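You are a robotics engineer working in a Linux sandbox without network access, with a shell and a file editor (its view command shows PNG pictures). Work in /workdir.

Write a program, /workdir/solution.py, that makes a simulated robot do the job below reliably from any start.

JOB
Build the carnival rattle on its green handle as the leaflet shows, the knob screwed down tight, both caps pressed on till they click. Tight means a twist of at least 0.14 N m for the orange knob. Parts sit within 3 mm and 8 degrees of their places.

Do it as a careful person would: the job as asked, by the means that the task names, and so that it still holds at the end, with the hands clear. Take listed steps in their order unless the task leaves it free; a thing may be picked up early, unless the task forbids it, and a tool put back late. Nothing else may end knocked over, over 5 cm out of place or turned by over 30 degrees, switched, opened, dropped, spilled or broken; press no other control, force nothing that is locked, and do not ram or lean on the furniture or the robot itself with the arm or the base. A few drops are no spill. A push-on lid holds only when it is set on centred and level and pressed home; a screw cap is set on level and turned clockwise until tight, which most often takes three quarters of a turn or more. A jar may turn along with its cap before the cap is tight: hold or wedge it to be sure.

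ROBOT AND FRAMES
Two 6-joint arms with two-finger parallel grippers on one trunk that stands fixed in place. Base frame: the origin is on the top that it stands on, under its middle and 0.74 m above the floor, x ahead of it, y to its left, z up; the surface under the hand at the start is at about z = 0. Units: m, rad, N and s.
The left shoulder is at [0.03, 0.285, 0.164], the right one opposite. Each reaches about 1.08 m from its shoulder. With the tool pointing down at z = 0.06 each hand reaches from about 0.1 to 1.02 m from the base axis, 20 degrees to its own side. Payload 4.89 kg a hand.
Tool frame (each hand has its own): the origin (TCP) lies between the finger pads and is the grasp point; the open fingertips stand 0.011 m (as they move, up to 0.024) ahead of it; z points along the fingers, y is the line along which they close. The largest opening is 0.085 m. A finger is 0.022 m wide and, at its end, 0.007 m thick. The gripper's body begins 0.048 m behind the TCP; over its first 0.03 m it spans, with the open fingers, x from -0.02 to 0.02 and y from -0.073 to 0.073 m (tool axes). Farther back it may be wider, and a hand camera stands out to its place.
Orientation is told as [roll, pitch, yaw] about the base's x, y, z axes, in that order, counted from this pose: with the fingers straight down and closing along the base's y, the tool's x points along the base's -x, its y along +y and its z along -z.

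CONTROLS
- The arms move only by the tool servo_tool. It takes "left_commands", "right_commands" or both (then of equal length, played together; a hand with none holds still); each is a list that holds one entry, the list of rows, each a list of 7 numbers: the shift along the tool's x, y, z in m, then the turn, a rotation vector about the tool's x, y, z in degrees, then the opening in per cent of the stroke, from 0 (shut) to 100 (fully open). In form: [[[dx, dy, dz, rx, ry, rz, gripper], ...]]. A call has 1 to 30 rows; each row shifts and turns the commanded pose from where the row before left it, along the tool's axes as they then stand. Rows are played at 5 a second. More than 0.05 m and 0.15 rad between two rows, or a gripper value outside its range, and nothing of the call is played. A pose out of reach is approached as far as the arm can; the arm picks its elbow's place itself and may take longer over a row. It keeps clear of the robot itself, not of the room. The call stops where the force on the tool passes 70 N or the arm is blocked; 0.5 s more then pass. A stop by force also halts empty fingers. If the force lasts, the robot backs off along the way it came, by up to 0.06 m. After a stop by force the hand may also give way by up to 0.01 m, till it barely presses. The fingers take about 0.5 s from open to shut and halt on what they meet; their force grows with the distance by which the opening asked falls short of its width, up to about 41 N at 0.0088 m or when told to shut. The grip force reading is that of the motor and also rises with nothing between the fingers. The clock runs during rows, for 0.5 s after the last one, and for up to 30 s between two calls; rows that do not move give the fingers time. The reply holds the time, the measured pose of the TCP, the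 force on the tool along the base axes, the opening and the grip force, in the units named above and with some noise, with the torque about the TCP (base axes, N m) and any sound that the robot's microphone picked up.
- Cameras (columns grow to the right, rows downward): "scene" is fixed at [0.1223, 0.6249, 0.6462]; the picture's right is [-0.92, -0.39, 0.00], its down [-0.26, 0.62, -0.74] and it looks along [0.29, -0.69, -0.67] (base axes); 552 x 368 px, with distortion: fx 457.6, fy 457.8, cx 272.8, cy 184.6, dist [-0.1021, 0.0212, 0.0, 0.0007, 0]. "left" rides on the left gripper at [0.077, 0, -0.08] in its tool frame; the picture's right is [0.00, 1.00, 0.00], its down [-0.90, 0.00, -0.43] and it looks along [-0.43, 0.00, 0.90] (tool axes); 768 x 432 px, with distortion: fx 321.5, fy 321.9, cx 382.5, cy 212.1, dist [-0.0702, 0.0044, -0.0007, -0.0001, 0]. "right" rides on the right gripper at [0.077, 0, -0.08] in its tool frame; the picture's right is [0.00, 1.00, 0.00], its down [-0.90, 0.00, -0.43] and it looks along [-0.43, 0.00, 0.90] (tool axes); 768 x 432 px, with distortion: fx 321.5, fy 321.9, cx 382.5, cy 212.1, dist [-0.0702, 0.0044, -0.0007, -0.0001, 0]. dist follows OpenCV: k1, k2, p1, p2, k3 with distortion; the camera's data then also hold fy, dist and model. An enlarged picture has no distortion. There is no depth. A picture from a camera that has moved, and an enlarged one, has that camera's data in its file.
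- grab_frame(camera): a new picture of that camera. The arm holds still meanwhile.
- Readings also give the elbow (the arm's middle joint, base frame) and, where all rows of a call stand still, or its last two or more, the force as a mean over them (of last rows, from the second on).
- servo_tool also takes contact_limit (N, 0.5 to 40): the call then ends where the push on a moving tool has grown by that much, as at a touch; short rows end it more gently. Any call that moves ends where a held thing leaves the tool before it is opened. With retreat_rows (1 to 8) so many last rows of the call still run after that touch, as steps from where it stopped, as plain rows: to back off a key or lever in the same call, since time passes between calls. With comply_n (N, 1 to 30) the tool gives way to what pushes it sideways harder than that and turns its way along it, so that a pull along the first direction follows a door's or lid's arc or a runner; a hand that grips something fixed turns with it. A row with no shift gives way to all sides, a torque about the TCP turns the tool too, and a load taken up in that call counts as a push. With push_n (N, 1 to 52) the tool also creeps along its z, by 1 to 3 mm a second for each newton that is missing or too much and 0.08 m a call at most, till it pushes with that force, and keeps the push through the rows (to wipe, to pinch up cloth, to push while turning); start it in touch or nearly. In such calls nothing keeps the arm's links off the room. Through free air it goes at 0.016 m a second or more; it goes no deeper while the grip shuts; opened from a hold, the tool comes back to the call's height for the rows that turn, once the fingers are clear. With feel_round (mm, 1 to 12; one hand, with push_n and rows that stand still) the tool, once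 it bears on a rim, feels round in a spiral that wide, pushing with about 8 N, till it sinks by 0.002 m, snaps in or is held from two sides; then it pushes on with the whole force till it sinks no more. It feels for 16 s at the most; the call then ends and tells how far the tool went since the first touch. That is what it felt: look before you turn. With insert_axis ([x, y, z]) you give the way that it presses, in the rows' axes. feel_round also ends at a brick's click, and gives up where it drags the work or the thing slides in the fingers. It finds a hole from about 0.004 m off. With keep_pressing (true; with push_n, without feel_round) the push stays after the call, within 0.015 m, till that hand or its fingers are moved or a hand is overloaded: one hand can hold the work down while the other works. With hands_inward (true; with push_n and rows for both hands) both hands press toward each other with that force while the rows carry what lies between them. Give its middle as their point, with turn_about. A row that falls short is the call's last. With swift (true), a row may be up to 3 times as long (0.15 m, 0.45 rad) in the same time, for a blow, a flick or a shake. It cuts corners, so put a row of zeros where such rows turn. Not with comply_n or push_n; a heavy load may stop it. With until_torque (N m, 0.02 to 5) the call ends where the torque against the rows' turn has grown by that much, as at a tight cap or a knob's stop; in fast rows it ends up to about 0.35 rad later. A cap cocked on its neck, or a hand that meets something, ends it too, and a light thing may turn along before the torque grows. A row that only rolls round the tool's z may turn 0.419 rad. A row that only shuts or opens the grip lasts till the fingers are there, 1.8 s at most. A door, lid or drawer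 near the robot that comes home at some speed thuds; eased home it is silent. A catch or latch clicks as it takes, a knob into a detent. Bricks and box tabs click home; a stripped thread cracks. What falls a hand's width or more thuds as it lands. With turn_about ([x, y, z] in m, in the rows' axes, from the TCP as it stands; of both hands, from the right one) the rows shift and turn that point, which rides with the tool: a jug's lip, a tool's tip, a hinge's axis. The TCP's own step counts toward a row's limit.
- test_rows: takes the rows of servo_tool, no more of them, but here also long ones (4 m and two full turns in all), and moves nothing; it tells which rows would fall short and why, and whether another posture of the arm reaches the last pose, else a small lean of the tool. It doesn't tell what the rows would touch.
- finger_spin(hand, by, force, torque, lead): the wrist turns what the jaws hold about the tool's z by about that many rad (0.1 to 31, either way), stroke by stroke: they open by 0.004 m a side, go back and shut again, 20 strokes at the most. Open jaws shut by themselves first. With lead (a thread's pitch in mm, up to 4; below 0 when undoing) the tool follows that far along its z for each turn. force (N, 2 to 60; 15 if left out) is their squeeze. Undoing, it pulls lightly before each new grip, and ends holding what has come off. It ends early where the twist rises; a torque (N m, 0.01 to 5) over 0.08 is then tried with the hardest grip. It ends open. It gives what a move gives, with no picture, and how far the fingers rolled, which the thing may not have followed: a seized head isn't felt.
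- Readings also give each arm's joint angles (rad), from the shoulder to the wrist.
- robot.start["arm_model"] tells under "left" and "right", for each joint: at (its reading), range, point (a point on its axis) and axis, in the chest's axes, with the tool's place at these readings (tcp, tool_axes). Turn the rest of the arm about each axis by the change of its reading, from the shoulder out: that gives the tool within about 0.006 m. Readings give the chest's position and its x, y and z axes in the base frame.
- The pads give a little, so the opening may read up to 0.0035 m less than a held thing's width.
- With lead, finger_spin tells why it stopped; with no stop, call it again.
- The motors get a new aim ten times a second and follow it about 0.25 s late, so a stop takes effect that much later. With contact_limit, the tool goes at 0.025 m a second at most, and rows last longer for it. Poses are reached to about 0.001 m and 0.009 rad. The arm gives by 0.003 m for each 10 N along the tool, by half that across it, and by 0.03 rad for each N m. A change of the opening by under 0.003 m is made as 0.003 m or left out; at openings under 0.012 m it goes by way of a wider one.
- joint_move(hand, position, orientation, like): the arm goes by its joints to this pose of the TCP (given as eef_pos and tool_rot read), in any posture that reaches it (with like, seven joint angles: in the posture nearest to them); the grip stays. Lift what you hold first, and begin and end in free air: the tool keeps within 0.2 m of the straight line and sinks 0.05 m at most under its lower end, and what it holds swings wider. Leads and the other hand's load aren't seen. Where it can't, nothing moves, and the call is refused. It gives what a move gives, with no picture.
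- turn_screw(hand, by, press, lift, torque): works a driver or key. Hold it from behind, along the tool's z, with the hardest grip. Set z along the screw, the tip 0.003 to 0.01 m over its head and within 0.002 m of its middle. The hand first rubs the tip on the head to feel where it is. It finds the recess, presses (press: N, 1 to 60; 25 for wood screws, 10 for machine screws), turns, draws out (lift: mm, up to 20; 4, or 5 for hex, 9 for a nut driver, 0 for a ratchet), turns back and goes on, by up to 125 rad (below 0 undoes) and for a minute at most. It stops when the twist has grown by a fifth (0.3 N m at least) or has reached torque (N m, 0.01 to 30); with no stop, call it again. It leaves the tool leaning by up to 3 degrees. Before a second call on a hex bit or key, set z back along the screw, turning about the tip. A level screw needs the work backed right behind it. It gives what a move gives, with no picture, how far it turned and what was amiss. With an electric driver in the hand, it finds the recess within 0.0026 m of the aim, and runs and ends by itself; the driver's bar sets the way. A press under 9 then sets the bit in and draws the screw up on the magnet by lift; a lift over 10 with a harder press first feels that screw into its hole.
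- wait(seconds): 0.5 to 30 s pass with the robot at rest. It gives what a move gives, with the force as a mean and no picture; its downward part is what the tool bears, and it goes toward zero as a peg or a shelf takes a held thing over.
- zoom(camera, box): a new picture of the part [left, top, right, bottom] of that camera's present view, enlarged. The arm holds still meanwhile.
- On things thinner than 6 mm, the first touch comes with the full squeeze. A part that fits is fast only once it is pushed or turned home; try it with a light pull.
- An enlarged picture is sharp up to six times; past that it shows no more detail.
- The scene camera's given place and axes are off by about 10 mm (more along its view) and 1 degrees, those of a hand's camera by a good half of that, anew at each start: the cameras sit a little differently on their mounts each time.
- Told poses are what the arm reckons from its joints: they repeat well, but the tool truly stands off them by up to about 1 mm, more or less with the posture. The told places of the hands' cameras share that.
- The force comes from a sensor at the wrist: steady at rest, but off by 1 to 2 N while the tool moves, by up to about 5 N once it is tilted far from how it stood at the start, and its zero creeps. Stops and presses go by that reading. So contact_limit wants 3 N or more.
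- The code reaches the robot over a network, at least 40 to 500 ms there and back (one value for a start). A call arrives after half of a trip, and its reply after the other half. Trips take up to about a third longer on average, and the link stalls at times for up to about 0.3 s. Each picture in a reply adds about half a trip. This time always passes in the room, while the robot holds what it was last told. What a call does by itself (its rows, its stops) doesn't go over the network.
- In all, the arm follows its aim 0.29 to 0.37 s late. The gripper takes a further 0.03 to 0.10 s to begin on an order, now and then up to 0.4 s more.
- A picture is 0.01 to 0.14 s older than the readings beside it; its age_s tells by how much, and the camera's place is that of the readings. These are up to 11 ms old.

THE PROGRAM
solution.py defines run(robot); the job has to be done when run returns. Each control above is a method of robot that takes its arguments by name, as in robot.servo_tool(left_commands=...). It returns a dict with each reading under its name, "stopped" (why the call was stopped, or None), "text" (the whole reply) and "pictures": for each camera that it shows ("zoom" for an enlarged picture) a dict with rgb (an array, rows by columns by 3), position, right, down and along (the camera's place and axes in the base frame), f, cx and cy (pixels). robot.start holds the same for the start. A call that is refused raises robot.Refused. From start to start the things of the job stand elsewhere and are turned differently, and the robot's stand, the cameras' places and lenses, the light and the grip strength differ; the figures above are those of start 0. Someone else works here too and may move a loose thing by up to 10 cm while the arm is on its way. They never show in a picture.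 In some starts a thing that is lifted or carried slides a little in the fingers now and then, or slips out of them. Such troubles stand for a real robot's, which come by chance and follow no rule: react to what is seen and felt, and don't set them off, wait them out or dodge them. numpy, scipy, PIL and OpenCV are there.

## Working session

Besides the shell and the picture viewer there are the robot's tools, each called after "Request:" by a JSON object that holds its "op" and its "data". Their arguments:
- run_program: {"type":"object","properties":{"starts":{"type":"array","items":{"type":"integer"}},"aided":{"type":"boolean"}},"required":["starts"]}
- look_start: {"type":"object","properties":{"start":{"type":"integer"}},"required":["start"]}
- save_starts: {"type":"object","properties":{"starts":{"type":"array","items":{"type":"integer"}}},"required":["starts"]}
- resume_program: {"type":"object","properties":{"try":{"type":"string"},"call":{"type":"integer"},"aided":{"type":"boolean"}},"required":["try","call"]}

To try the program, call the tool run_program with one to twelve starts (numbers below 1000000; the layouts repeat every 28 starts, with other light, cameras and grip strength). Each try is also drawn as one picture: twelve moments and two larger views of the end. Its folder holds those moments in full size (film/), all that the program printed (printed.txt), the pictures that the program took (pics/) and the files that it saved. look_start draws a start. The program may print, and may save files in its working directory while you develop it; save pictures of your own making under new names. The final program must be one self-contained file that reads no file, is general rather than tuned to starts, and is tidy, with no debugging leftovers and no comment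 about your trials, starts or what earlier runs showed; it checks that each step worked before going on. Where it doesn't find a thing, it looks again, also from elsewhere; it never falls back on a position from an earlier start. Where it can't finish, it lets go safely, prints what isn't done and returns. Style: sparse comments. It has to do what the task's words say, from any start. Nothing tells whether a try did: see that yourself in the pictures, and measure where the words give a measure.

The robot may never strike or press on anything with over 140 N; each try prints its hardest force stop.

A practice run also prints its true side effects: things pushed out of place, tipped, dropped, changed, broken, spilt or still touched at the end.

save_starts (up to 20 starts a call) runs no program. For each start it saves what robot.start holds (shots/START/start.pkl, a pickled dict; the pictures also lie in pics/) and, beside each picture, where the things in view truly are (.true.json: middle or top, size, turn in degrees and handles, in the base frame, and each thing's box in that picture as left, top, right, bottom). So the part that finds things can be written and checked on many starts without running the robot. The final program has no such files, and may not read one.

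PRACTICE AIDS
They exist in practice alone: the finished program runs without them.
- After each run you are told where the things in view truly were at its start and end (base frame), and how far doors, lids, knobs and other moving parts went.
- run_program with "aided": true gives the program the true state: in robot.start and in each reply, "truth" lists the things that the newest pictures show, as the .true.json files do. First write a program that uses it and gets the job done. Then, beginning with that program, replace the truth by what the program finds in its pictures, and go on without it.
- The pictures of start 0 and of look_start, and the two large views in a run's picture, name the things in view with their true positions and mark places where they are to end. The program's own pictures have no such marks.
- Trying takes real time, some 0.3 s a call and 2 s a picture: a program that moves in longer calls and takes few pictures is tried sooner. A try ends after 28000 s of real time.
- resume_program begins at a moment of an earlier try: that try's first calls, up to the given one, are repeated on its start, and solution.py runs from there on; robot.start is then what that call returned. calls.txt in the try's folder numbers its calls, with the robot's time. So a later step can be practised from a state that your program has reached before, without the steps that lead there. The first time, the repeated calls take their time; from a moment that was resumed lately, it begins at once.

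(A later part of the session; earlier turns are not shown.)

```bash
cd /workdir && ls && wc -l src/*.py && cat dev/t8.py && cat dev/build.py
```

```text
dev
pics
runs
shots
show_truth.py
solution.py
src
src_v1
src_v2
src_v3
src_v4_sweep
start0
  226 src/a_geometry.py
  152 src/b_models.py
  195 src/c_vision.py
  192 src/d_arm.py
  368 src/e_bench.py
  602 src/f_job.py
 1735 total
exec(open('/workdir/dev/t3.py').read().split("if __name__=='__main__':\n    J=prep")[0])
def chain(J,p,label):
    t=time.time();out=label
    for _ in range(6):
        seat=J.seat(p);pl=J.plan(p,upright,onto([seat@turned(UP,360*k/p.turns) for k in range(p.turns)]),J.threaded(p))
        if pl: out+=' FIT';break
        pl=J.plan(p,righting,onto(J.free_places(p)))
        if pl: out+=f' aside(c{pl.cost:.0f} l{angle((p.T@pl.take)[:3,2],-UP)/DEG:.0f} t{p.tilt(pl.goal)/DEG:.0f})';break
        pl=p.long and J.plan(p,any_way,lambda k:J.offers(p,k))
        if pl: out+=f' over(c{pl.cost:.0f})';break
        for arm in J.arms_for(p):
            s=next(J.drags(p),None)
            if s: break
        if not s: out+=' STUCK';break
        p.T=shifted(p.T,s[1]*.85);out+=f' drag{angle(s[0][:3,2],-UP)/DEG:.0f}>{(apply(inv(J.rig),p.T[:3,3])[:2]*1e3).round().astype(int)}'
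    print(out,f'{time.time()-t:.0f}s',flush=True)
def setup(n,k):
    J=world(n)
    for p in J.parts[:k]: p.T=J.seat(p); p.placed=True
    for q in J.parts[k+1:]:
        if q.home is None: q.T=None
    return J,J.parts[k]
def lay(J,p,S,x,y,a):
    p.T=J.rig@shifted(pose((x*MM,y*MM,0),yaw=a*DEG)@S,UP*(.011-p.bottom(S)))
if __name__=='__main__':
  if sys.argv[1]=='a':
    for k,x,y,a in [(1,44,8,132),(1,64,0,0),(1,84,-8,10),(2,60,0,30),(6,39,0,0),(6,89,-10,0),(7,31,0,0),(7,64,-5,0),(7,97,10,0),(7,139,0,0),(7,118,31,0),(7,0,-31,0),(5,60,0,0)]:
        J,p=setup(9,k);lay(J,p,pose(),x,y,a);chain(J,p,f'{p.name} {x,y}')
  else:
    for x,y,a in [(78.4,23.3,81),(84,40,23),(75.5,36,0),(104,38,8),(100,-35.5,0)]:
        J,p=setup(9,3);lay(J,p,p.sides[0],x,y,a);chain(J,p,f'tongue {x,y,a}')
    J,p=setup(9,3);lay(J,p,pose(),40,32,0);chain(J,p,'tongue edge')
    J,p=setup(3,0);lay(J,p,pose(),54,-96,-2);p.T[2,3]-=.011;chain(J,p,'blue off')
    J,p=setup(9,4);lay(J,p,FLIP,60,-48,0);chain(J,p,'checked')
import sys,glob,pickle,base64,argparse
a=argparse.ArgumentParser();a.add_argument('--final',action='store_true');a.add_argument('--resume',nargs=2);a.add_argument('--exp');a=a.parse_args()
s=''.join(open(f).read() for f in sorted(glob.glob('/workdir/src/*.py')))
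if not a.final:
    s+=open('/workdir/dev/debug.py').read()
    if a.resume:
        S=pickle.load(open(f'/workdir/runs/{a.resume[0]}/debug.pkl','rb'))['snaps'][int(a.resume[1])];S['n']=int(a.resume[1])
        s+=f'import base64\nRESUME = pickle.loads(base64.b64decode({base64.b64encode(pickle.dumps(S))!r}))\n'
    if a.exp: s+=open(a.exp).read()
open('/workdir/solution.py','w').write(s);compile(s,'solution.py','exec');print(len(s.split('\n')),'lines')
```

```bash
cd /workdir && cat src/a_geometry.py src/b_models.py
```

```text
"""Builds the carnival rattle: handle, blue plate, cog, block, tongue, checked plate, washer, knob, caps."""
from contextlib import suppress
from dataclasses import dataclass, replace
from functools import lru_cache
from itertools import combinations, islice, product

import cv2
import numpy as np
from scipy.optimize import least_squares
from scipy.spatial.transform import Rotation

MM = 0.001
DEG = np.pi / 180
X, Y, UP = np.eye(3)
DOWN = np.diag([-1.0, 1.0, -1.0])


class Trouble(Exception):
    """A step did not go as planned."""


# ---------------------------------------------------------------- poses

def rotv(v):
    return Rotation.from_rotvec(v).as_matrix()


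def logr(R):
    return Rotation.from_matrix(R[:3, :3]).as_rotvec()


def pose(p=(0, 0, 0), R=None, yaw=0.0):
    T = np.eye(4)
    T[:3, :3] = rotv(UP * yaw) if R is None else R
    T[:3, 3] = p
    return T


def inv(T):
    return pose(-T[:3, :3].T @ T[:3, 3], T[:3, :3].T)


def apply(T, P):
    return np.asarray(P, float) @ T[:3, :3].T + T[:3, 3]


def nudged(T, d):
    """T shifted by d[:3] and turned about its own origin by d[3:], both in the outer axes."""
    return pose(T[:3, 3] + d[:3], rotv(d[3:6]) @ T[:3, :3])


def shifted(T, v):
    return pose(T[:3, 3] + v, T[:3, :3])


def backed(T, d):
    return shifted(T, -d * T[:3, 2])


def offset(A, B):
    return np.r_[A[:3, 3] - B[:3, 3], logr(A[:3, :3] @ B[:3, :3].T)]


def yaw_of(T):
    return np.arctan2(T[1, 0], T[0, 0])


def wrap(a, period=2 * np.pi):
    return (a + period / 2) % period - period / 2


def unit(v):
    return v / np.maximum(np.linalg.norm(v, axis=-1, keepdims=True), 1e-12)


def angle(a, b):
    return np.arccos(np.clip(unit(a) @ unit(b), -1, 1))


def swing(a, b):
    """The shortest turn that takes the direction a to b."""
    return unit(np.cross(a, b)) * angle(a, b)


def meeting(eyes, points):
    """Where the rays from the eyes through the points pass nearest to each other."""
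    across = [np.eye(3) - np.outer(d, d) for d in unit(np.subtract(points, eyes))]
    return np.linalg.solve(sum(across), sum(A @ eye for A, eye in zip(across, eyes)))


def turned(axis, degrees):
    return pose(R=rotv(axis * degrees * DEG))


def corners(centre, half):
    return centre + np.array(list(product((-1, 1), repeat=3))) * half


def tool_rotation(heading, lean=(0, 0, 0)):
    return rotv(lean) @ rotv(UP * heading) @ DOWN


# ---------------------------------------------------------------- shapes (sizes in mm)

def circle(d, at=(0, 0), n=32, turn=0.0):
    a = turn + np.arange(n) * 2 * np.pi / n
    return np.c_[np.cos(a), np.sin(a)] * d / 2 + at


def rect(lx, ly, at=(0, 0), r=0.0):
    signs = np.array([[1, 1], [-1, 1], [-1, -1], [1, -1]])
    if not r:
        return signs * [lx / 2, ly / 2] + at
    arcs = [np.linspace(k, k + 1, 7) * np.pi / 2 for k in range(4)]
    return np.vstack([s * [lx / 2 - r, ly / 2 - r] + r * np.c_[np.cos(a), np.sin(a)]
                      for s, a in zip(signs, arcs)]) + at


def ring(d, z):
    P = np.c_[circle(d, n=24), np.full(24, z)]
    return list(zip(P, np.roll(P, 1, 0)))


class Solid:
    """An outline drawn up along z through (height, scale) levels, with straight holes and marks on its ends."""

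    def __init__(self, outline, levels, tint=None, holes=(), step=1.0, least=1, lines=(), edges=True):
        outline = np.asarray(outline, float) * MM
        self.mid = (outline.min(0) + outline.max(0)) / 2
        self.outline = outline - self.mid
        self.holes = [np.asarray(h, float)[::-1] * MM - self.mid for h in holes]
        levels = np.array([l if np.ndim(l) else (l, 1.0) for l in levels], float)
        self.z, self.scale = levels[:, 0] * MM, levels[:, 1]
        self.lo = np.r_[self.mid + self.outline.min(0), self.z[0]]
        self.hi = np.r_[self.mid + self.outline.max(0), self.z[-1]]
        self.tint, self.step, self.least, self.lines, self.has_edges = tint, step * MM, least, lines, edges
        self.plain_box = len(outline) == 4 and not self.holes and np.all(self.scale == 1)
        self.field = None

    def distance(self, P):
        if self.plain_box:
            q = np.abs(P - (self.lo + self.hi) / 2) - (self.hi - self.lo) / 2
            return np.linalg.norm(np.maximum(q, 0), axis=-1) + np.minimum(q.max(-1), 0)
        if self.field is None:
            self.cell = max(0.1 * MM, np.ptp(self.outline, axis=0).max() / 900)
            self.half = self.outline.max(0) + 8 * MM
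            mask = np.zeros((2 * self.half[::-1] / self.cell).astype(int) + 2, np.uint8)
            cv2.fillPoly(mask, [np.round((c + self.half) / self.cell * 16).astype(np.int32)
                                for c in [self.outline] + self.holes], 1, shift=4)
            self.field = (cv2.distanceTransform(1 - mask, cv2.DIST_L2, 5)
                          - cv2.distanceTransform(mask, cv2.DIST_L2, 5) + mask) * self.cell
        s = np.interp(P[..., 2], self.z, self.scale)
        q = (P[..., :2] - self.mid) / s[..., None]
        inside = np.clip(q, -self.half, self.half)
        i = np.round((inside + self.half) / self.cell).astype(int)
        flat = (self.field[i[..., 1], i[..., 0]] + np.linalg.norm(q - inside, axis=-1)) * s
        tall = np.maximum(self.z[0] - P[..., 2], P[..., 2] - self.z[-1])
        return np.hypot(np.maximum(flat, 0), np.maximum(tall, 0)) + np.minimum(np.maximum(flat, tall), 0)

    def blocks(self, P, eye):
        """Which of the points P this solid hides from the eye."""
        ray = eye - P
        ray = np.where(np.abs(ray) < 1e-9, 1e-9, ray)
        a, b = (self.lo - P) / ray, (self.hi - P) / ray
        t0, t1 = np.maximum(np.minimum(a, b).max(1), 0), np.minimum(np.maximum(a, b).min(1), 1)
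        hit = np.flatnonzero(t1 > t0)
        out = np.zeros(len(P), bool)
        t = t0[hit, None] + (t1 - t0)[hit, None] * np.linspace(0.02, 0.98, 40)
        out[hit] = (self.distance(P[hit, None] + t[..., None] * ray[hit, None]) < -0.12 * MM).any(1)
        return out

    def edges(self):
        """Rows of: point, tangent, the normals of the two faces that meet there, kind (0 outer, 1 hole, 2 mark)."""
        out = []

        def add(a, b, n1, n2, kind):
            n = max(self.least, int(np.linalg.norm(b - a) / self.step + 0.37))
            for t in (np.arange(n) + 0.5) / n:
                out.append(np.r_[a + t * (b - a), unit(b - a), n1, n2, kind])

        for k, loop in enumerate([self.outline] + self.holes):
            levels = [(self.z[0], 1), (self.z[-1], 1)] if k else zip(self.z, self.scale)
            rings = [np.c_[loop * s + self.mid, np.full(len(loop), z)] for z, s in levels]
            faces = [unit(np.cross(np.roll(a, -1, 0) - a, b - a)) for a, b in zip(rings, rings[1:])]
            around = [np.tile(-UP, (len(loop), 1))] + faces + [np.tile(UP, (len(loop), 1))]
            for j, ring in enumerate(rings):
                for i in range(len(loop)):
                    add(ring[i - 1], ring[i], around[j][i - 1], around[j + 1][i - 1], min(k, 1))
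                    if j:
                        add(rings[j - 1][i], ring[i], faces[j - 1][i - 1], faces[j - 1][i], min(k, 1))
        for a, b in np.multiply(self.lines, MM):
            add(a, b, *[UP * np.sign(a[2])] * 2, 2)
        return np.array(out)


def box(lx, ly, at, z0, z1, **more):
    return Solid(rect(lx, ly, at), [z0, z1], **more)


class Shape:
    def __init__(self, *solids):
        self.solids = solids
        rows = [(s.edges(), s.tint) for s in solids if s.has_edges]
        self.edges = np.vstack([e for e, _ in rows] + [np.zeros((0, 13))])
        self.tints = np.array([t or '' for e, t in rows for _ in e])
        self.points = self.edges[:, :3]
        self.lo = np.min([s.lo for s in solids], 0)
        self.hi = np.max([s.hi for s in solids], 0)
        self.corners = corners((self.lo + self.hi) / 2, (self.hi - self.lo) / 2)

    def distance(self, P):
        return np.min([s.distance(P) for s in self.solids], 0)

    def blocks(self, P, eye):
        return np.any([s.blocks(P, eye) for s in self.solids], 0)


def gap_to(things, P):
    """The least distance of the points from the placed shapes, counted up to 8 mm."""
    gap = 8 * MM
    for shape, T in things:
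        L = apply(inv(T), P)
        L = L[np.all((L > shape.lo - 8 * MM) & (L < shape.hi + 8 * MM), 1)]
        if len(L):
            gap = min(gap, shape.distance(L).min())
    return gap


# ---------------------------------------------------------------- the kit
# Rig frame: the origin lies on the table under the handle, x runs to the post, y to the leaflet.

BOARD_TOP = 11 * MM
BOARD, BOARD_CORE = (Shape(box(600, 250, (55, 55), -20, top, edges=False)) for top in (11, 9))
HOLDERS = Shape(*[box(10, 20, (55 + x, 130), 11, 23, edges=False) for x in (-42, 42)],
                *[box(10, 30, (mid + x, 130), 11, 19, edges=False) for mid in (-137, 243) for x in (-60, 60)],
                box(14, 14, (190, 60), 11, 19, edges=False))
POST = Shape(box(28, 48, (118, 0), 11, 96, tint='grey', step=2),
             *[box(28, 4.3, (118, y), 96, 100, tint='grey', step=2) for y in (-21.85, 21.85)])
STAND = Shape(box(48, 48, (0, 0), 11, 61, tint='grey', step=2))
RIG = Shape(*STAND.solids, *POST.solids)
HANDLE = Shape(Solid(rect(20, 20, r=4.5), [16, 96], edges=False),
               Solid(circle(12.1, n=16), [96, 100, (102, 0.83)]),
               Solid(rect(8, 8), [102, 124.5, (126, 0.76)]),
               Solid(circle(7.7, n=16), [126, 136, (137.6, 0.79)], step=0.5),
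               Solid(circle(6.1, n=16), [137.6, 146.5, (148, 0.66)], step=0.5))

PLATE = rect(160, 38, r=8)
PINS = [(62, 10.5), (62, -10.5)]
PIN_TIPS = Shape(*[Solid(circle(6.05, at, n=24), [27, 37.2, (39.2, 0.73)]) for at in PINS])
DIAMONDS = [((80 / 3 * (i + a - 3), s * 9.5, 3), (80 / 3 * (i - 2.5), s * 19 * b, 3))
            for i in range(6) for s in (1, -1) for a in (0, 1) for b in (0, 1)]
TOOTH = np.array([(12.35, -2.1, 0), (18.95, -1.35, 0), (18.95, 1.35, 0), (12.35, 2.1, 0)])
TEETH = np.vstack([apply(turned(UP, 22.5 + 45 * k), TOOTH)[:, :2] for k in range(8)])
SLOTTED = [(18, 19), (-18, 19), (-18, 1.75), (10, 1.75), (10, -1.75), (-18, -1.75), (-18, -19), (18, -19)]
FLIP = turned(X, 180)


class Grip:
    """Two opposite faces of a part: their distance, middle and half sizes, and how far the fingertips go past."""

    def __init__(self, turn, width, middle, half, depth, cost=0.0):
        self.frame = pose(np.multiply(middle, MM)) @ turn @ pose(R=DOWN)
        self.width, self.depth, self.cost = width * MM, depth * MM, cost
        self.face = np.array([(a * half[0], 0, b * half[1]) for a, b in product(np.linspace(-1, 1, 7), repeat=2)]) * MM


class Thing:
    def __init__(self, shape):
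        self.shape, self.T, self.seat = shape, None, pose()


class Part(Thing):
    """A loose part. Its seat and its holder (home) are in the rig frame; it goes on from the height entry and may
    be let go up to proud over its seat. Sides are the other ways in which it can lie."""

    def __init__(self, name, colour, shape, grips, seat, entry, sides, proud=1.5, turns=1, flips=False, home=None):
        super().__init__(shape)
        self.name, self.colour, self.grips, self.sides = name, colour, grips, sides
        self.seat, self.entry, self.proud = pose(np.multiply(seat, MM)), entry * MM, proud * MM
        self.turns, self.flips = turns, flips
        self.alike = [turned(UP, 360 * k / turns) @ F for k in range(turns) for F in [pose(), FLIP][:1 + flips]]
        self.home = home and pose(np.multiply(home, MM))
        self.radius = np.linalg.norm(shape.points[:, :2], axis=1).max()
        self.long = self.radius > 0.04
        self.blind_hole = turns >= 12 and not flips
        self.fell, self.misses = None, 0
        self.placed = self.clicked = self.done = False

    def bottom(self, T):
        return apply(T, self.shape.points)[:, 2].min()

    def tilt(self, T):
        return np.arccos(np.clip(abs(T[2, 2]) if self.flips else T[2, 2], -1, 1))


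def kit():
    """The parts in the leaflet's order."""
    def around(step, start, width, z, half, depth):
        return [Grip(turned(UP, a), width, (0, 0, z), half, depth) for a in range(start, 360, step)]

    def along(places, width, half, depth, turn=pose()):
        return [Grip(turn @ turned(UP, a), width, (s * x, 0, 0), (9, half), depth, cost)
                for a, s in ((0, 1), (180, -1)) for x, cost in places]

    on_edge = [turned(X, 90), turned(X, -90)]
    plate_grips = (along([(0, 0), (15, 0.15), (-15, 0.15), (35, 1), (-35, 1), (55, 1.5), (-55, 1.5)], 38, 3, 6.5)
                   + along([(x, 0) for x in (35, -35, -55)], 6, 19, 0, on_edge[0]))
    tongue_grips = (along([(-13, 0), (0, 1), (13, 1.5), (-30, 1.5), (30, 2), (46, 2.5), (-46, 2.5)], 3, 11, 5)
                    + along([(x, 0) for x in (25, -25, 46, -46)], 22, 1.5, 4, on_edge[0]))
    cap = Shape(Solid(circle(13.1, n=48), [(-6, 0.94), -5, 3.5, (6, 0.61)], 'pink', step=0.6, lines=ring(6.2, -6)))
    return [
        Part('blue plate', 'blue',
             Shape(Solid(PLATE, [-3, 3], 'blue', [circle(12.5, (-58, 0))], step=2),
                   *[Solid(circle(6.05, at, n=24), [3, 37.2, (39.2, 0.73)]) for at in PINS]),
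             plate_grips, (58, 0, 99), 148, [turned(Y, -14.3) @ FLIP, turned(X, 99), turned(X, -99)] + on_edge,
             home=(-137, 130, 22)),
        Part('cog', 'yellow', Shape(Solid(TEETH, [-12, 12], 'yellow', [rect(8.5, 8.5)])),
             around(45, 0, 36, 0, (7, 12), 6), (0, 0, 114), 148, [on_edge[0], on_edge[0] @ turned(UP, 45)],
             turns=4, flips=True),
        Part('block', 'purple',
             Shape(Solid(SLOTTED, [-12, 12], 'purple', [circle(6.6, (2, y)) for _, y in PINS])),
             around(180, 0, 38, 0, (10, 10), 6) + around(180, 90, 36, 0, (10, 10), 6),
             (118, 0, 114), 138, [on_edge[0], turned(Y, 90), turned(Y, -90)], flips=True),
        Part('tongue', None, Shape(box(113.2, 3, (0, 0), -11, 11, step=1.5, least=24)),
             tongue_grips, (70.3, 0, 113), 126, on_edge[:1], proud=9, turns=2, flips=True, home=(55, 130, 26)),
        Part('checked plate', 'red',
             Shape(Solid(PLATE, [-3, 3], None, [circle(8.3, (-58, 0))] + [circle(6.7, at) for at in PINS],
                         step=2, lines=DIAMONDS)),
             plate_grips, (58, 0, 129), 148, [FLIP] + on_edge, proud=2, home=(243, 130, 22)),
        Part('washer', None, Shape(Solid(circle(22, n=48), [-2, 2], 'grey', [circle(8.5)])),
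             around(15, 0, 22, 0, (0, 2), 2), (0, 0, 134), 148, on_edge[:1],
             proud=2.5, turns=24, flips=True, home=(190, 60, 21)),
        Part('knob', 'orange',
             Shape(Solid(circle(28.1, n=12), [(-9, 0.89), -7.5, 5, (9, 0.783)], 'orange', lines=ring(6.4, -9))),
             around(30, 15, 27, -1.2, (3.5, 6.2), 4.8), (0, 0, 146.7), 148, [FLIP, on_edge[0] @ turned(UP, 15)],
             proud=4.5, turns=12),
        *[Part(name, 'pink', cap, around(15, 0, 13, -0.6, (0, 4.1), 2.9), (120, y, 140.2), 138, [FLIP, on_edge[0]],
               turns=24) for name, y in (('first cap', 10.5), ('second cap', -10.5))]]


# ---------------------------------------------------------------- the hand

STROKE = 0.0852


def tip(width):
    """How far the fingertips stand ahead of the TCP at an opening."""
    return np.sqrt(0.0572 ** 2 - (width / 2 - 0.0055) ** 2) - 0.0329


def hand_boxes(opening_mm):
    """Fingers, knuckles, palm, neck, plug and camera."""
    w, t = opening_mm / 2, tip(opening_mm * MM) / MM
    fingers = [(22, thick, (0, s * (w + thick / 2)), t - top, t - end)
               for thick, top, end in ((7.6, 7, 0), (15, 43, 7)) for s in (1, -1)]
    knuckles = [(40, 0.4 * w + 33, (0, s * (0.8 * w + 18.5)), -54, t - 42) for s in (1, -1)]
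    return fingers + knuckles + [(41, 150, (0, 0), -80, -54), (60, 96, (0, 0), -100, -80),
                                 (28, 40, (-44, 0), -124, -82), (70, 54, (67, 0), -122, -78)]


@lru_cache(None)
def hand_shape(opening_mm, boxes=7):
    return Shape(*[box(*b, edges=False) for b in hand_boxes(opening_mm)[:boxes]])


@lru_cache(None)
def hand_points(opening_mm, coarse=False):
    """Points on the hand, its camera and the wrist."""
    def shell(lx, ly, at, z0, z1, step):
        axes = [np.linspace(a, b, 2 + int((b - a) / step)) for a, b in
                ((at[0] - lx / 2, at[0] + lx / 2), (at[1] - ly / 2, at[1] + ly / 2), (z0, z1))]
        grid = np.stack(np.meshgrid(*axes), -1).reshape(-1, 3)
        return grid[np.any((grid == grid.min(0)) | (grid == grid.max(0)), 1)]

    points = [shell(*b, 25 if coarse else 3 if k < 4 else 6) for k, b in enumerate(hand_boxes(opening_mm))]
    points += [np.c_[circle(np.interp(z, (135, 190), (80, 110))), np.full(32, -z)]
               for z in range(90, 320, 45 if coarse else 9)]
    return np.vstack(points) * MM
```

```bash
cd /workdir && cat src/c_vision.py src/d_arm.py
```

```text
# ---------------------------------------------------------------- pictures

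# Hue, its spread and the least saturation.
HUES = {'blue': (221, 20, 0.38), 'purple': (270, 24, 0.33), 'pink': (333, 17, 0.36), 'red': (358, 11, 0.5),
        'orange': (23, 12, 0.58), 'yellow': (50, 12, 0.56), 'green': (135, 30, 0.33)}


class View:
    """A distortion-free picture with the pose of its camera and what may hide things in it."""

    def __init__(self, pic, T):
        self.rgb = pic['rgb'].astype(np.float32)
        self.f, self.c = float(pic['f']), np.array([pic['cx'], pic['cy']], float)
        self.T = T
        self.size = np.array(self.rgb.shape[1::-1])
        self.smooth = cv2.GaussianBlur(self.rgb, (0, 0), 0.8)
        self.hsv = cv2.cvtColor(self.smooth + 2, cv2.COLOR_RGB2HSV)
        self.screens = []
        self.tints = {}

    def project(self, P):
        Q = apply(inv(self.T), P)
        return Q[..., :2] / np.maximum(Q[..., 2:], 1e-4) * self.f + self.c

    def onto(self, uv, z):
        ray = np.c_[(np.atleast_2d(uv) - self.c) / self.f, np.ones(len(np.atleast_2d(uv)))] @ self.T[:3, :3].T
        return self.T[:3, 3] + ray * ((z - self.T[2, 3]) / ray[:, 2:])

    def inside(self, uv, margin=3):
        return np.all((uv > margin) & (uv < self.size - 1 - margin), -1)

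    def hidden(self, P, more=()):
        out = np.zeros(len(P), bool)
        for shape, T in list(more) + self.screens:
            out |= shape.blocks(apply(inv(T), P), apply(inv(T), self.T[:3, 3]))
        return out

    def colours(self, P):
        """Hue, saturation and value at those of the points that are in sight."""
        uv = self.project(P)
        u, v = uv[self.inside(uv) & ~self.hidden(P)].astype(int).T
        return self.hsv[v, u]

    def tint(self, name):
        """How much each pixel looks like that colour, 0 to 1."""
        if name not in self.tints:
            hue, strength, _ = cv2.split(self.hsv)
            if name == 'grey':
                like = (0.27 - strength) / 0.1 + 3 * (np.abs(hue - 215) < 45) * (strength < 0.45)
            else:
                mid, spread, least = HUES[name]
                like = np.minimum((spread - np.abs(wrap(hue - mid, 360))) / 6, (strength - least) / 0.12) + 0.5
            self.tints[name] = np.clip(like, 0, 1).astype(np.float32)
        return self.tints[name]


def sample(image, uv):
    uv = uv.astype(np.float32)
    flat = uv.reshape(len(uv), -1, 2)
    got = cv2.remap(image, flat[..., 0], flat[..., 1], cv2.INTER_LINEAR, borderMode=cv2.BORDER_REPLICATE)
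    return got.reshape(uv.shape[:-1] + image.shape[2:])


def seen_edges(view, shape, T):
    """The edge points of a shape that a view shows: index, pixel, outward normal, whether on the outline."""
    E, R = shape.edges, T[:3, :3]
    P = apply(T, E[:, :3])
    eye = unit(view.T[:3, 3] - P) @ R
    f1, f2 = np.sum(eye * E[:, 6:9], 1), np.sum(eye * E[:, 9:12], 1)
    rim = (f1 > 0) != (f2 > 0)
    crease = (f1 > 0) & (f2 > 0) & ((np.sum(E[:, 6:9] * E[:, 9:12], 1) < 0.78) | (E[:, 12] == 2))
    uv = view.project(P)
    along = view.project(P + E[:, 3:6] @ R.T * 1e-4) - uv
    steep = np.abs(np.sum(eye * E[:, 3:6], 1)) > 0.96
    i = np.flatnonzero((rim | crease) & ~steep & view.inside(uv))
    out = unit(E[i, 6:9] + E[i, 9:12]) @ R.T
    free = ~view.hidden(P[i] + out * 0.1 * MM, [(shape, T)])
    i, out = i[free], out[free]
    normal = unit(along[i])[:, ::-1] * [1, -1]
    side = np.sum(normal * (view.project(P[i] + out * 1e-4) - uv[i]), 1)
    return i, uv[i], normal * np.where(side < 0, -1, 1)[:, None], rim[i]


def find_edges(view, uv, normal, tints, rim, reach):
    """Along each normal, the offset in pixels of the likeliest edge, and its weight."""
    s = np.arange(-reach - 4, reach + 5)
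    line = uv[:, None] + s[None, :, None] * normal[:, None]
    across = normal[:, None, ::-1] * [1, -1]
    profile = np.mean([sample(view.smooth, line + k * across) for k in (-2, -1, 0, 1, 2)], 0)
    slope = np.linalg.norm(profile[:, 2:] - profile[:, :-2], axis=2)
    level = profile[:, 1:-1].mean(2) + 25
    strength = slope ** 2 / (slope ** 2 + (0.07 * level) ** 2)
    mid = slope[:, 3:-3]
    peak = (mid >= slope[:, 2:-4]) & (mid >= slope[:, 4:-2])
    score = strength[:, 3:-3] * peak
    for name in set(tints) - {''}:
        k = tints == name
        like = sample(view.tint(name), line[k])
        inner, outer = like[:, :-8], like[:, 8:]
        least = 0.15 if name == 'grey' else 0.45
        score[k] *= least + (1 - least) * np.where(rim[k, None], inner, np.maximum(inner, outer))
    best = np.argmax(score * np.exp(-0.5 * (s[4:-4] / (0.6 * reach)) ** 2), 1)
    n = np.arange(len(uv))
    a, b, c = (slope[n, best + k] for k in (2, 3, 4))
    return s[4:-4][best] + np.clip(0.5 * (a - c) / np.minimum(a - 2 * b + c, -1e-6), -0.5, 0.5), score[n, best]


def align(views, shape, place, sigma, reaches=(10, 6, 4, 3), x=None):
    """Finds the parameters x (prior: 0 +- sigma) at which place(x, k), the shape's pose in view k, fits the edges.

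    Returns x and the share of the edges that lie where the fit has them."""
    sigma = np.asarray(sigma, float)
    x = np.zeros(len(sigma)) if x is None else x
    share = 0.0
    for reach in reaches:
        marks = []
        for k, view in enumerate(views):
            i, uv, normal, rim = seen_edges(view, shape, place(x, k))
            if len(i):
                shift, weight = find_edges(view, uv, normal, shape.tints[i], rim, reach)
                marks.append((k, shape.points[i], normal, uv + shift[:, None] * normal, weight))
        if not marks:
            return x, 0.0

        def misfit(y):
            return np.concatenate([np.sum((views[k].project(apply(place(y, k), P)) - goal) * normal, 1)
                                   for k, P, normal, goal, _ in marks])

        weight = np.concatenate([m[4] for m in marks])
        r = misfit(x)
        J = np.array([(misfit(x + 1e-6 * e) - r) / 1e-6 for e in np.eye(len(x))]).T
        step = np.zeros(len(x))
        for scale in np.geomspace(0.6 * reach, 0.2 * reach, 6):
            w = 0.3 * weight / (1 + ((r + J @ step) / scale) ** 2) ** 2
            step = -np.linalg.solve(J.T @ (w[:, None] * J) + np.diag(sigma ** -2), J.T @ (w * r) + x / sigma ** 2)
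        x = x + step
        share = np.sum((np.abs(misfit(x)) < 1.5) & (weight > 0.16)) / max(len(r), len(shape.points) / 12, 40)
    return x, share


def edge_votes(view, shrink, tint):
    """For 16 directions, how much each pixel of the shrunk picture looks like such an edge of that colour."""
    key = (shrink, tint)
    if key not in view.tints:
        def small(image):
            return cv2.resize(image, None, fx=1 / shrink, fy=1 / shrink, interpolation=cv2.INTER_AREA)
        image = cv2.GaussianBlur(small(view.rgb), (0, 0), 0.7)
        gx, gy = (cv2.Sobel(image, cv2.CV_32F, *d, scale=0.25) for d in ((1, 0), (0, 1)))
        xx, xy, yy = (gx * gx).sum(2), (gx * gy).sum(2), (gy * gy).sum(2)
        floor = (0.09 * (image.mean(2) + 25)) ** 2
        maps = []
        for a in np.arange(16) * np.pi / 8:
            c, s = np.cos(a), np.sin(a)
            vote = ((c * c * xx + 2 * c * s * xy + s * s * yy) / (xx + yy + floor)) ** 2
            if tint:
                like = small(view.tint(tint))
                vote *= 0.15 + 0.85 * cv2.warpAffine(like, np.array([[1, 0, 2 * c], [0, 1, 2 * s]]), like.shape[::-1])
            maps.append(vote)
        view.tints[key] = np.array(maps, np.float32)
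    return view.tints[key]


def search(view, shape, guesses, radius):
    """Slides each guessed pose level by up to radius over the picture; returns (score, pose), best first."""
    found = []
    for T in guesses:
        i, uv, normal, _ = seen_edges(view, shape, T)
        if len(i) < 12:
            continue
        span = radius * view.f / np.linalg.norm(T[:3, 3] - view.T[:3, 3])
        shrink = int(np.clip(np.ceil(span / 30), 1, 4))
        n = int(np.ceil(span / shrink))
        keep = np.linspace(0, len(i) - 1, min(len(i), 250)).astype(int)
        total = np.zeros((2 * n + 1, 2 * n + 1), np.float32)
        for j in keep:
            votes = edge_votes(view, shrink, shape.tints[i[j]])
            vote = votes[int(np.round(np.arctan2(normal[j, 1], normal[j, 0]) * 8 / np.pi)) % 16]
            u, v = np.round((uv[j] + 0.5) / shrink - 0.5).astype(int)
            u0, v0 = max(u - n, 0), max(v - n, 0)
            patch = vote[v0:v + n + 1, u0:u + n + 1]
            total[v0 - v + n:, u0 - u + n:][:patch.shape[0], :patch.shape[1]] += patch
        v, u = np.unravel_index(np.argmax(total), total.shape)
        mid = apply(T, shape.points[i].mean(0))
        move = view.onto(view.project(mid) + np.array([u - n, v - n]) * shrink, mid[2])[0] - mid
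        found.append((total[v, u] / max(len(keep), 40), shifted(T, move)))
    return sorted(found, key=lambda f: -f[0])


def refine(views, shape, T, sigma, reaches=(8, 5, 3, 3)):
    """The pose near T that fits best, and its share; two views may disagree a little across their baseline."""
    across = unit(np.cross((views[-1].T - views[0].T)[:3, 3], UP))
    x, share = align(views, shape, lambda x, k: shifted(nudged(T, x), (k - 0.5) * x[6] * across), [*sigma, MM], reaches)
    return nudged(T, x), share


# ---------------------------------------------------------------- an arm

CLEAR_HEIGHT = 0.185


class Arm:
    def __init__(self, robot, name):
        self.robot, self.name = robot, name
        self.side = 1 if name == 'left' else -1
        self.grip = 100.0
        self.sounds = ''
        self.read(robot.start)
        self.aim = self.T
        self.lens = robot.start['pictures'][name]
        u, _, v = np.linalg.svd(np.stack([self.lens[k] for k in ('right', 'down', 'along')], 1))
        self.mount = inv(self.T) @ pose(self.lens['position'], u @ v)
        self.base = np.array(robot.start['arm_model'][name]['point'][0])
        self.rest = pose((0.42, 0.68 * self.side, 0.38), DOWN)
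        self.part = self.held = self.exit = None

    def read(self, reply):
        self.T = pose(reply[self.name + '_eef_pos'],
                      Rotation.from_euler('xyz', reply[self.name + '_tool_rot']).as_matrix() @ DOWN)
        self.width = reply[self.name + '_grip_width']
        self.force = np.array(reply[self.name + '_wrist_force'])
        self.torque = np.array(reply[self.name + '_wrist_torque'])
        self.sounds += ' '.join(line for line in reply.get('text', '').split('\n') if line.startswith('heard'))
        self.reply = reply
        return reply

    def rows(self, way, step, turn=0.14):
        rows, A = [], self.aim
        for B in way:
            shift, spin, R = B[:3, 3] - A[:3, 3], logr(inv(A) @ B), A[:3, :3]
            n = max(1, int(np.ceil(max(np.linalg.norm(shift) / step, np.linalg.norm(spin) / turn))))
            for _ in range(n):
                rows.append([float(v) for v in (*(shift @ R / n), *(spin / n / DEG), self.grip)])
                R = R @ rotv(spin / n)
            A = B
        return rows

    def still(self, n=1):
        return [[0, 0, 0, 0, 0, 0, self.grip]] * n

    def play(self, rows, **options):
        """Returns why the rows were stopped, or None."""
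        for k in range(0, len(rows), 30):
            reply = self.read(self.robot.servo_tool(**{self.name + '_commands': [rows[k:k + 30]]}, **options))
            if self.part and self.width < 1.2 * MM:
                part, self.part, self.aim = self.part, None, self.T
                part.fell = self.T @ self.held
                raise Trouble(f'the {part.name} slipped out of the fingers')
            if reply['stopped']:
                self.aim = self.T
                return reply['stopped']
        return None

    def attempt(self, *way, step=0.04, **options):
        """Moves along the poses; tells whether the last one was reached."""
        if self.play(self.rows(way, step) + self.still(), **options):
            return False
        miss = offset(self.T, way[-1])
        reached = np.linalg.norm(miss[:3]) < 4 * MM and np.linalg.norm(miss[3:]) < 2 * DEG
        self.aim = nudged(way[-1], miss / 2) if reached else self.T
        return reached

    def move(self, *way, **options):
        if not self.attempt(*way, **options):
            raise Trouble(f'the {self.name} arm did not arrive: {self.reply["stopped"]}')

    def heading(self, T):
        """The tool's turn about its own axis, within the range that the wrist can cover."""
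        R = rotv(swing(T[:3, 2], -UP)) @ T[:3, :3] @ DOWN
        middle = -self.side * np.pi / 4
        return middle + wrap(yaw_of(R) - middle)

    def awkward(self, T):
        """A cost for wrist turns far from the middle of the range, for leaning, and for a wrist near the arm's base."""
        turn = abs(self.heading(T) + self.side * np.pi / 4)
        cramped = max(0, 0.248 - np.linalg.norm(backed(T, 0.195)[:2, 3] - self.base[:2]))
        return 0.1 * turn ** 2 + (turn > 140 * DEG) + max(0, angle(T[:3, 2], -UP) - 0.3) + 200 * cramped

    def raised(self, T):
        """T, or the pose over it at which the hand and its load clear everything."""
        load = [apply(self.held, self.part.shape.corners)] if self.part else []
        outline = np.vstack([hand_points(round(self.width / MM), True)] + load)
        return shifted(T, UP * max(0, CLEAR_HEIGHT - apply(T, outline)[:, 2].min()))

    def route(self, *stations):
        """Up, across and down."""
        keys = [np.r_[T[:3, 3], swing(-UP, T[:3, 2]), self.heading(T)] for T in stations]
        way = [self.raised(pose(q[:3], tool_rotation(q[6], q[3:6])))
               for a, b in zip(keys, keys[1:]) for q in np.linspace(a, b, 2 + int(np.abs(b - a)[3:].max()))]
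        way = [T for T, before in zip(way, [stations[0]] + way) if np.abs(T - before).max() > 1e-4]
        return way if way and np.abs(way[-1] - stations[-1]).max() < 1e-4 else way + [stations[-1]]

    def travel(self, goal, gently=False):
        """Goes to the goal over the top of everything, by a detour if the straight way is out of reach."""
        detours = [[pose((x, y * self.side, 0.3), tool_rotation(self.heading(goal) * share))]
                   for x, y, share in ((0.36, 0.1, 0.5), (0.34, 0.3, 0), (0.4, -0.1, 1))]
        for via in [[]] + detours:
            way = self.route(self.aim, *via, goal)
            if via and not self.reaches(way):
                continue
            descent = [way.pop()] if gently and len(way) > 1 and way[-2][2, 3] > goal[2, 3] + MM else []
            if self.attempt(*way):
                return self.move(*descent, step=5 * MM, contact_limit=8) if descent else None
            if self.reply['stopped']:
                break
        raise Trouble(f'the {self.name} arm could not get there')

    def withdraw(self):
        """Lets go of all but a carried part, backs out the way it came and rises clear."""
        if self.part is None and self.grip == 0 and self.width > 1.2 * MM:
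            self.open(self.width + 8 * MM)
        if self.exit is not None:
            way = self.exit - self.aim[:3, 3]
            self.attempt(shifted(self.aim, way * 0.02 / max(0.02, np.linalg.norm(way))), step=5 * MM)
            self.attempt(pose(self.exit, self.aim[:3, :3]), step=0.02)
            self.exit = None
        if self.raised(self.aim)[2, 3] > self.aim[2, 3] + MM:
            self.attempt(self.raised(self.aim))

    def reaches(self, way):
        rows = self.rows(way, 4, np.pi)
        try:
            return 'every row is in reach' in self.robot.test_rows(**{self.name + '_commands': [rows]})['text']
        except self.robot.Refused:
            return False

    def settle(self, goal, points, within):
        """Comes at the goal anew till the points (tool frame) stand that near to their places, sideways."""
        for k in range(12):
            if np.linalg.norm((apply(self.T, points) - apply(goal, points))[:, :2], axis=1).max() < within * (1 + k / 12):
                return
            away = nudged(goal, np.array([2 * MM, 2 * MM, 2 * MM, DEG, DEG, DEG]) * [(-1) ** k, (-1) ** k, 1, 0, 0, 1])
            self.move(away, away, goal)

    def open(self, width):
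        self.grip = float(np.clip(100 * width / STROKE, 0, 100))
        self.play(self.still(2))

    def lower(self, z, limit, step=2 * MM):
        """Goes straight down to the height z; tells whether something was met before."""
        bearing = self.force[2] + 0.6 * limit
        for _ in range(3):
            if self.T[2, 3] < z + 0.6 * MM:
                break
            self.attempt(shifted(self.aim, UP * (z - self.T[2, 3])), step=step, contact_limit=limit)
            if self.reply['stopped'] or self.force[2] > bearing:
                return True
        return False

    def touch_down(self):
        """Brings the fingertips lightly onto the surface just under them."""
        self.attempt(shifted(self.aim, -UP * 8 * MM), step=MM, contact_limit=4)

    def press(self, force, keep=False):
        """Pushes along the tool with that force, then eases off."""
        self.play(self.still(6), push_n=force)
        if not keep:
            self.play(self.still(4), push_n=3)
        self.aim = self.T

    def spin(self, by, torque):
        """Turns what lies between the fingers along its thread; returns why that stopped, or None."""
        reply = self.read(self.robot.finger_spin(hand=self.name, by=by, force=15, torque=torque, lead=float(np.sign(by))))
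        self.aim, self.grip = self.T, 100 * self.width / STROKE
        return reply['stopped']

    def view(self, points=None):
        """A picture of the whole field, or an enlarged one round the points."""
        lens, camera = self.lens, self.T @ self.mount
        K = np.array([[lens['f'], 0, lens['cx']], [0, lens.get('fy', lens['f']), lens['cy']], [0, 0, 1]], float)
        dist = np.array(lens.get('dist', np.zeros(5)), float)
        size = np.array(lens['rgb'].shape[1::-1])
        if points is None:
            rgb = self.robot.grab_frame(camera=self.name)['pictures'][self.name]['rgb']
            wide = np.round(size * 1.15).astype(int)
            flat = np.array([[lens['f'], 0, wide[0] / 2], [0, lens['f'], wide[1] / 2], [0, 0, 1]])
            maps = cv2.initUndistortRectifyMap(K, dist, None, flat, tuple(wide), cv2.CV_32FC1)
            return View({'rgb': cv2.remap(rgb, *maps, cv2.INTER_LINEAR), 'f': lens['f'],
                         'cx': wide[0] / 2, 'cy': wide[1] / 2}, camera)
        Q = apply(inv(camera), points)
        Q = np.c_[np.clip(Q[:, :2] / np.maximum(Q[:, 2:], 0.01), -1.5, 1.5), np.ones(len(Q))]
        uv = cv2.projectPoints(Q, np.zeros(3), np.zeros(3), K, dist)[0][:, 0]
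        half = np.clip(np.ptp(uv, axis=0) / 2, size / 12, size / 2 - 1)
        mid = np.clip((uv.min(0) + uv.max(0)) / 2, half, size - 1 - half)
        window = [int(v) for v in (*(mid - half), *(mid + half))]
        return View(self.robot.zoom(camera=self.name, box=window)['pictures']['zoom'], camera)
```

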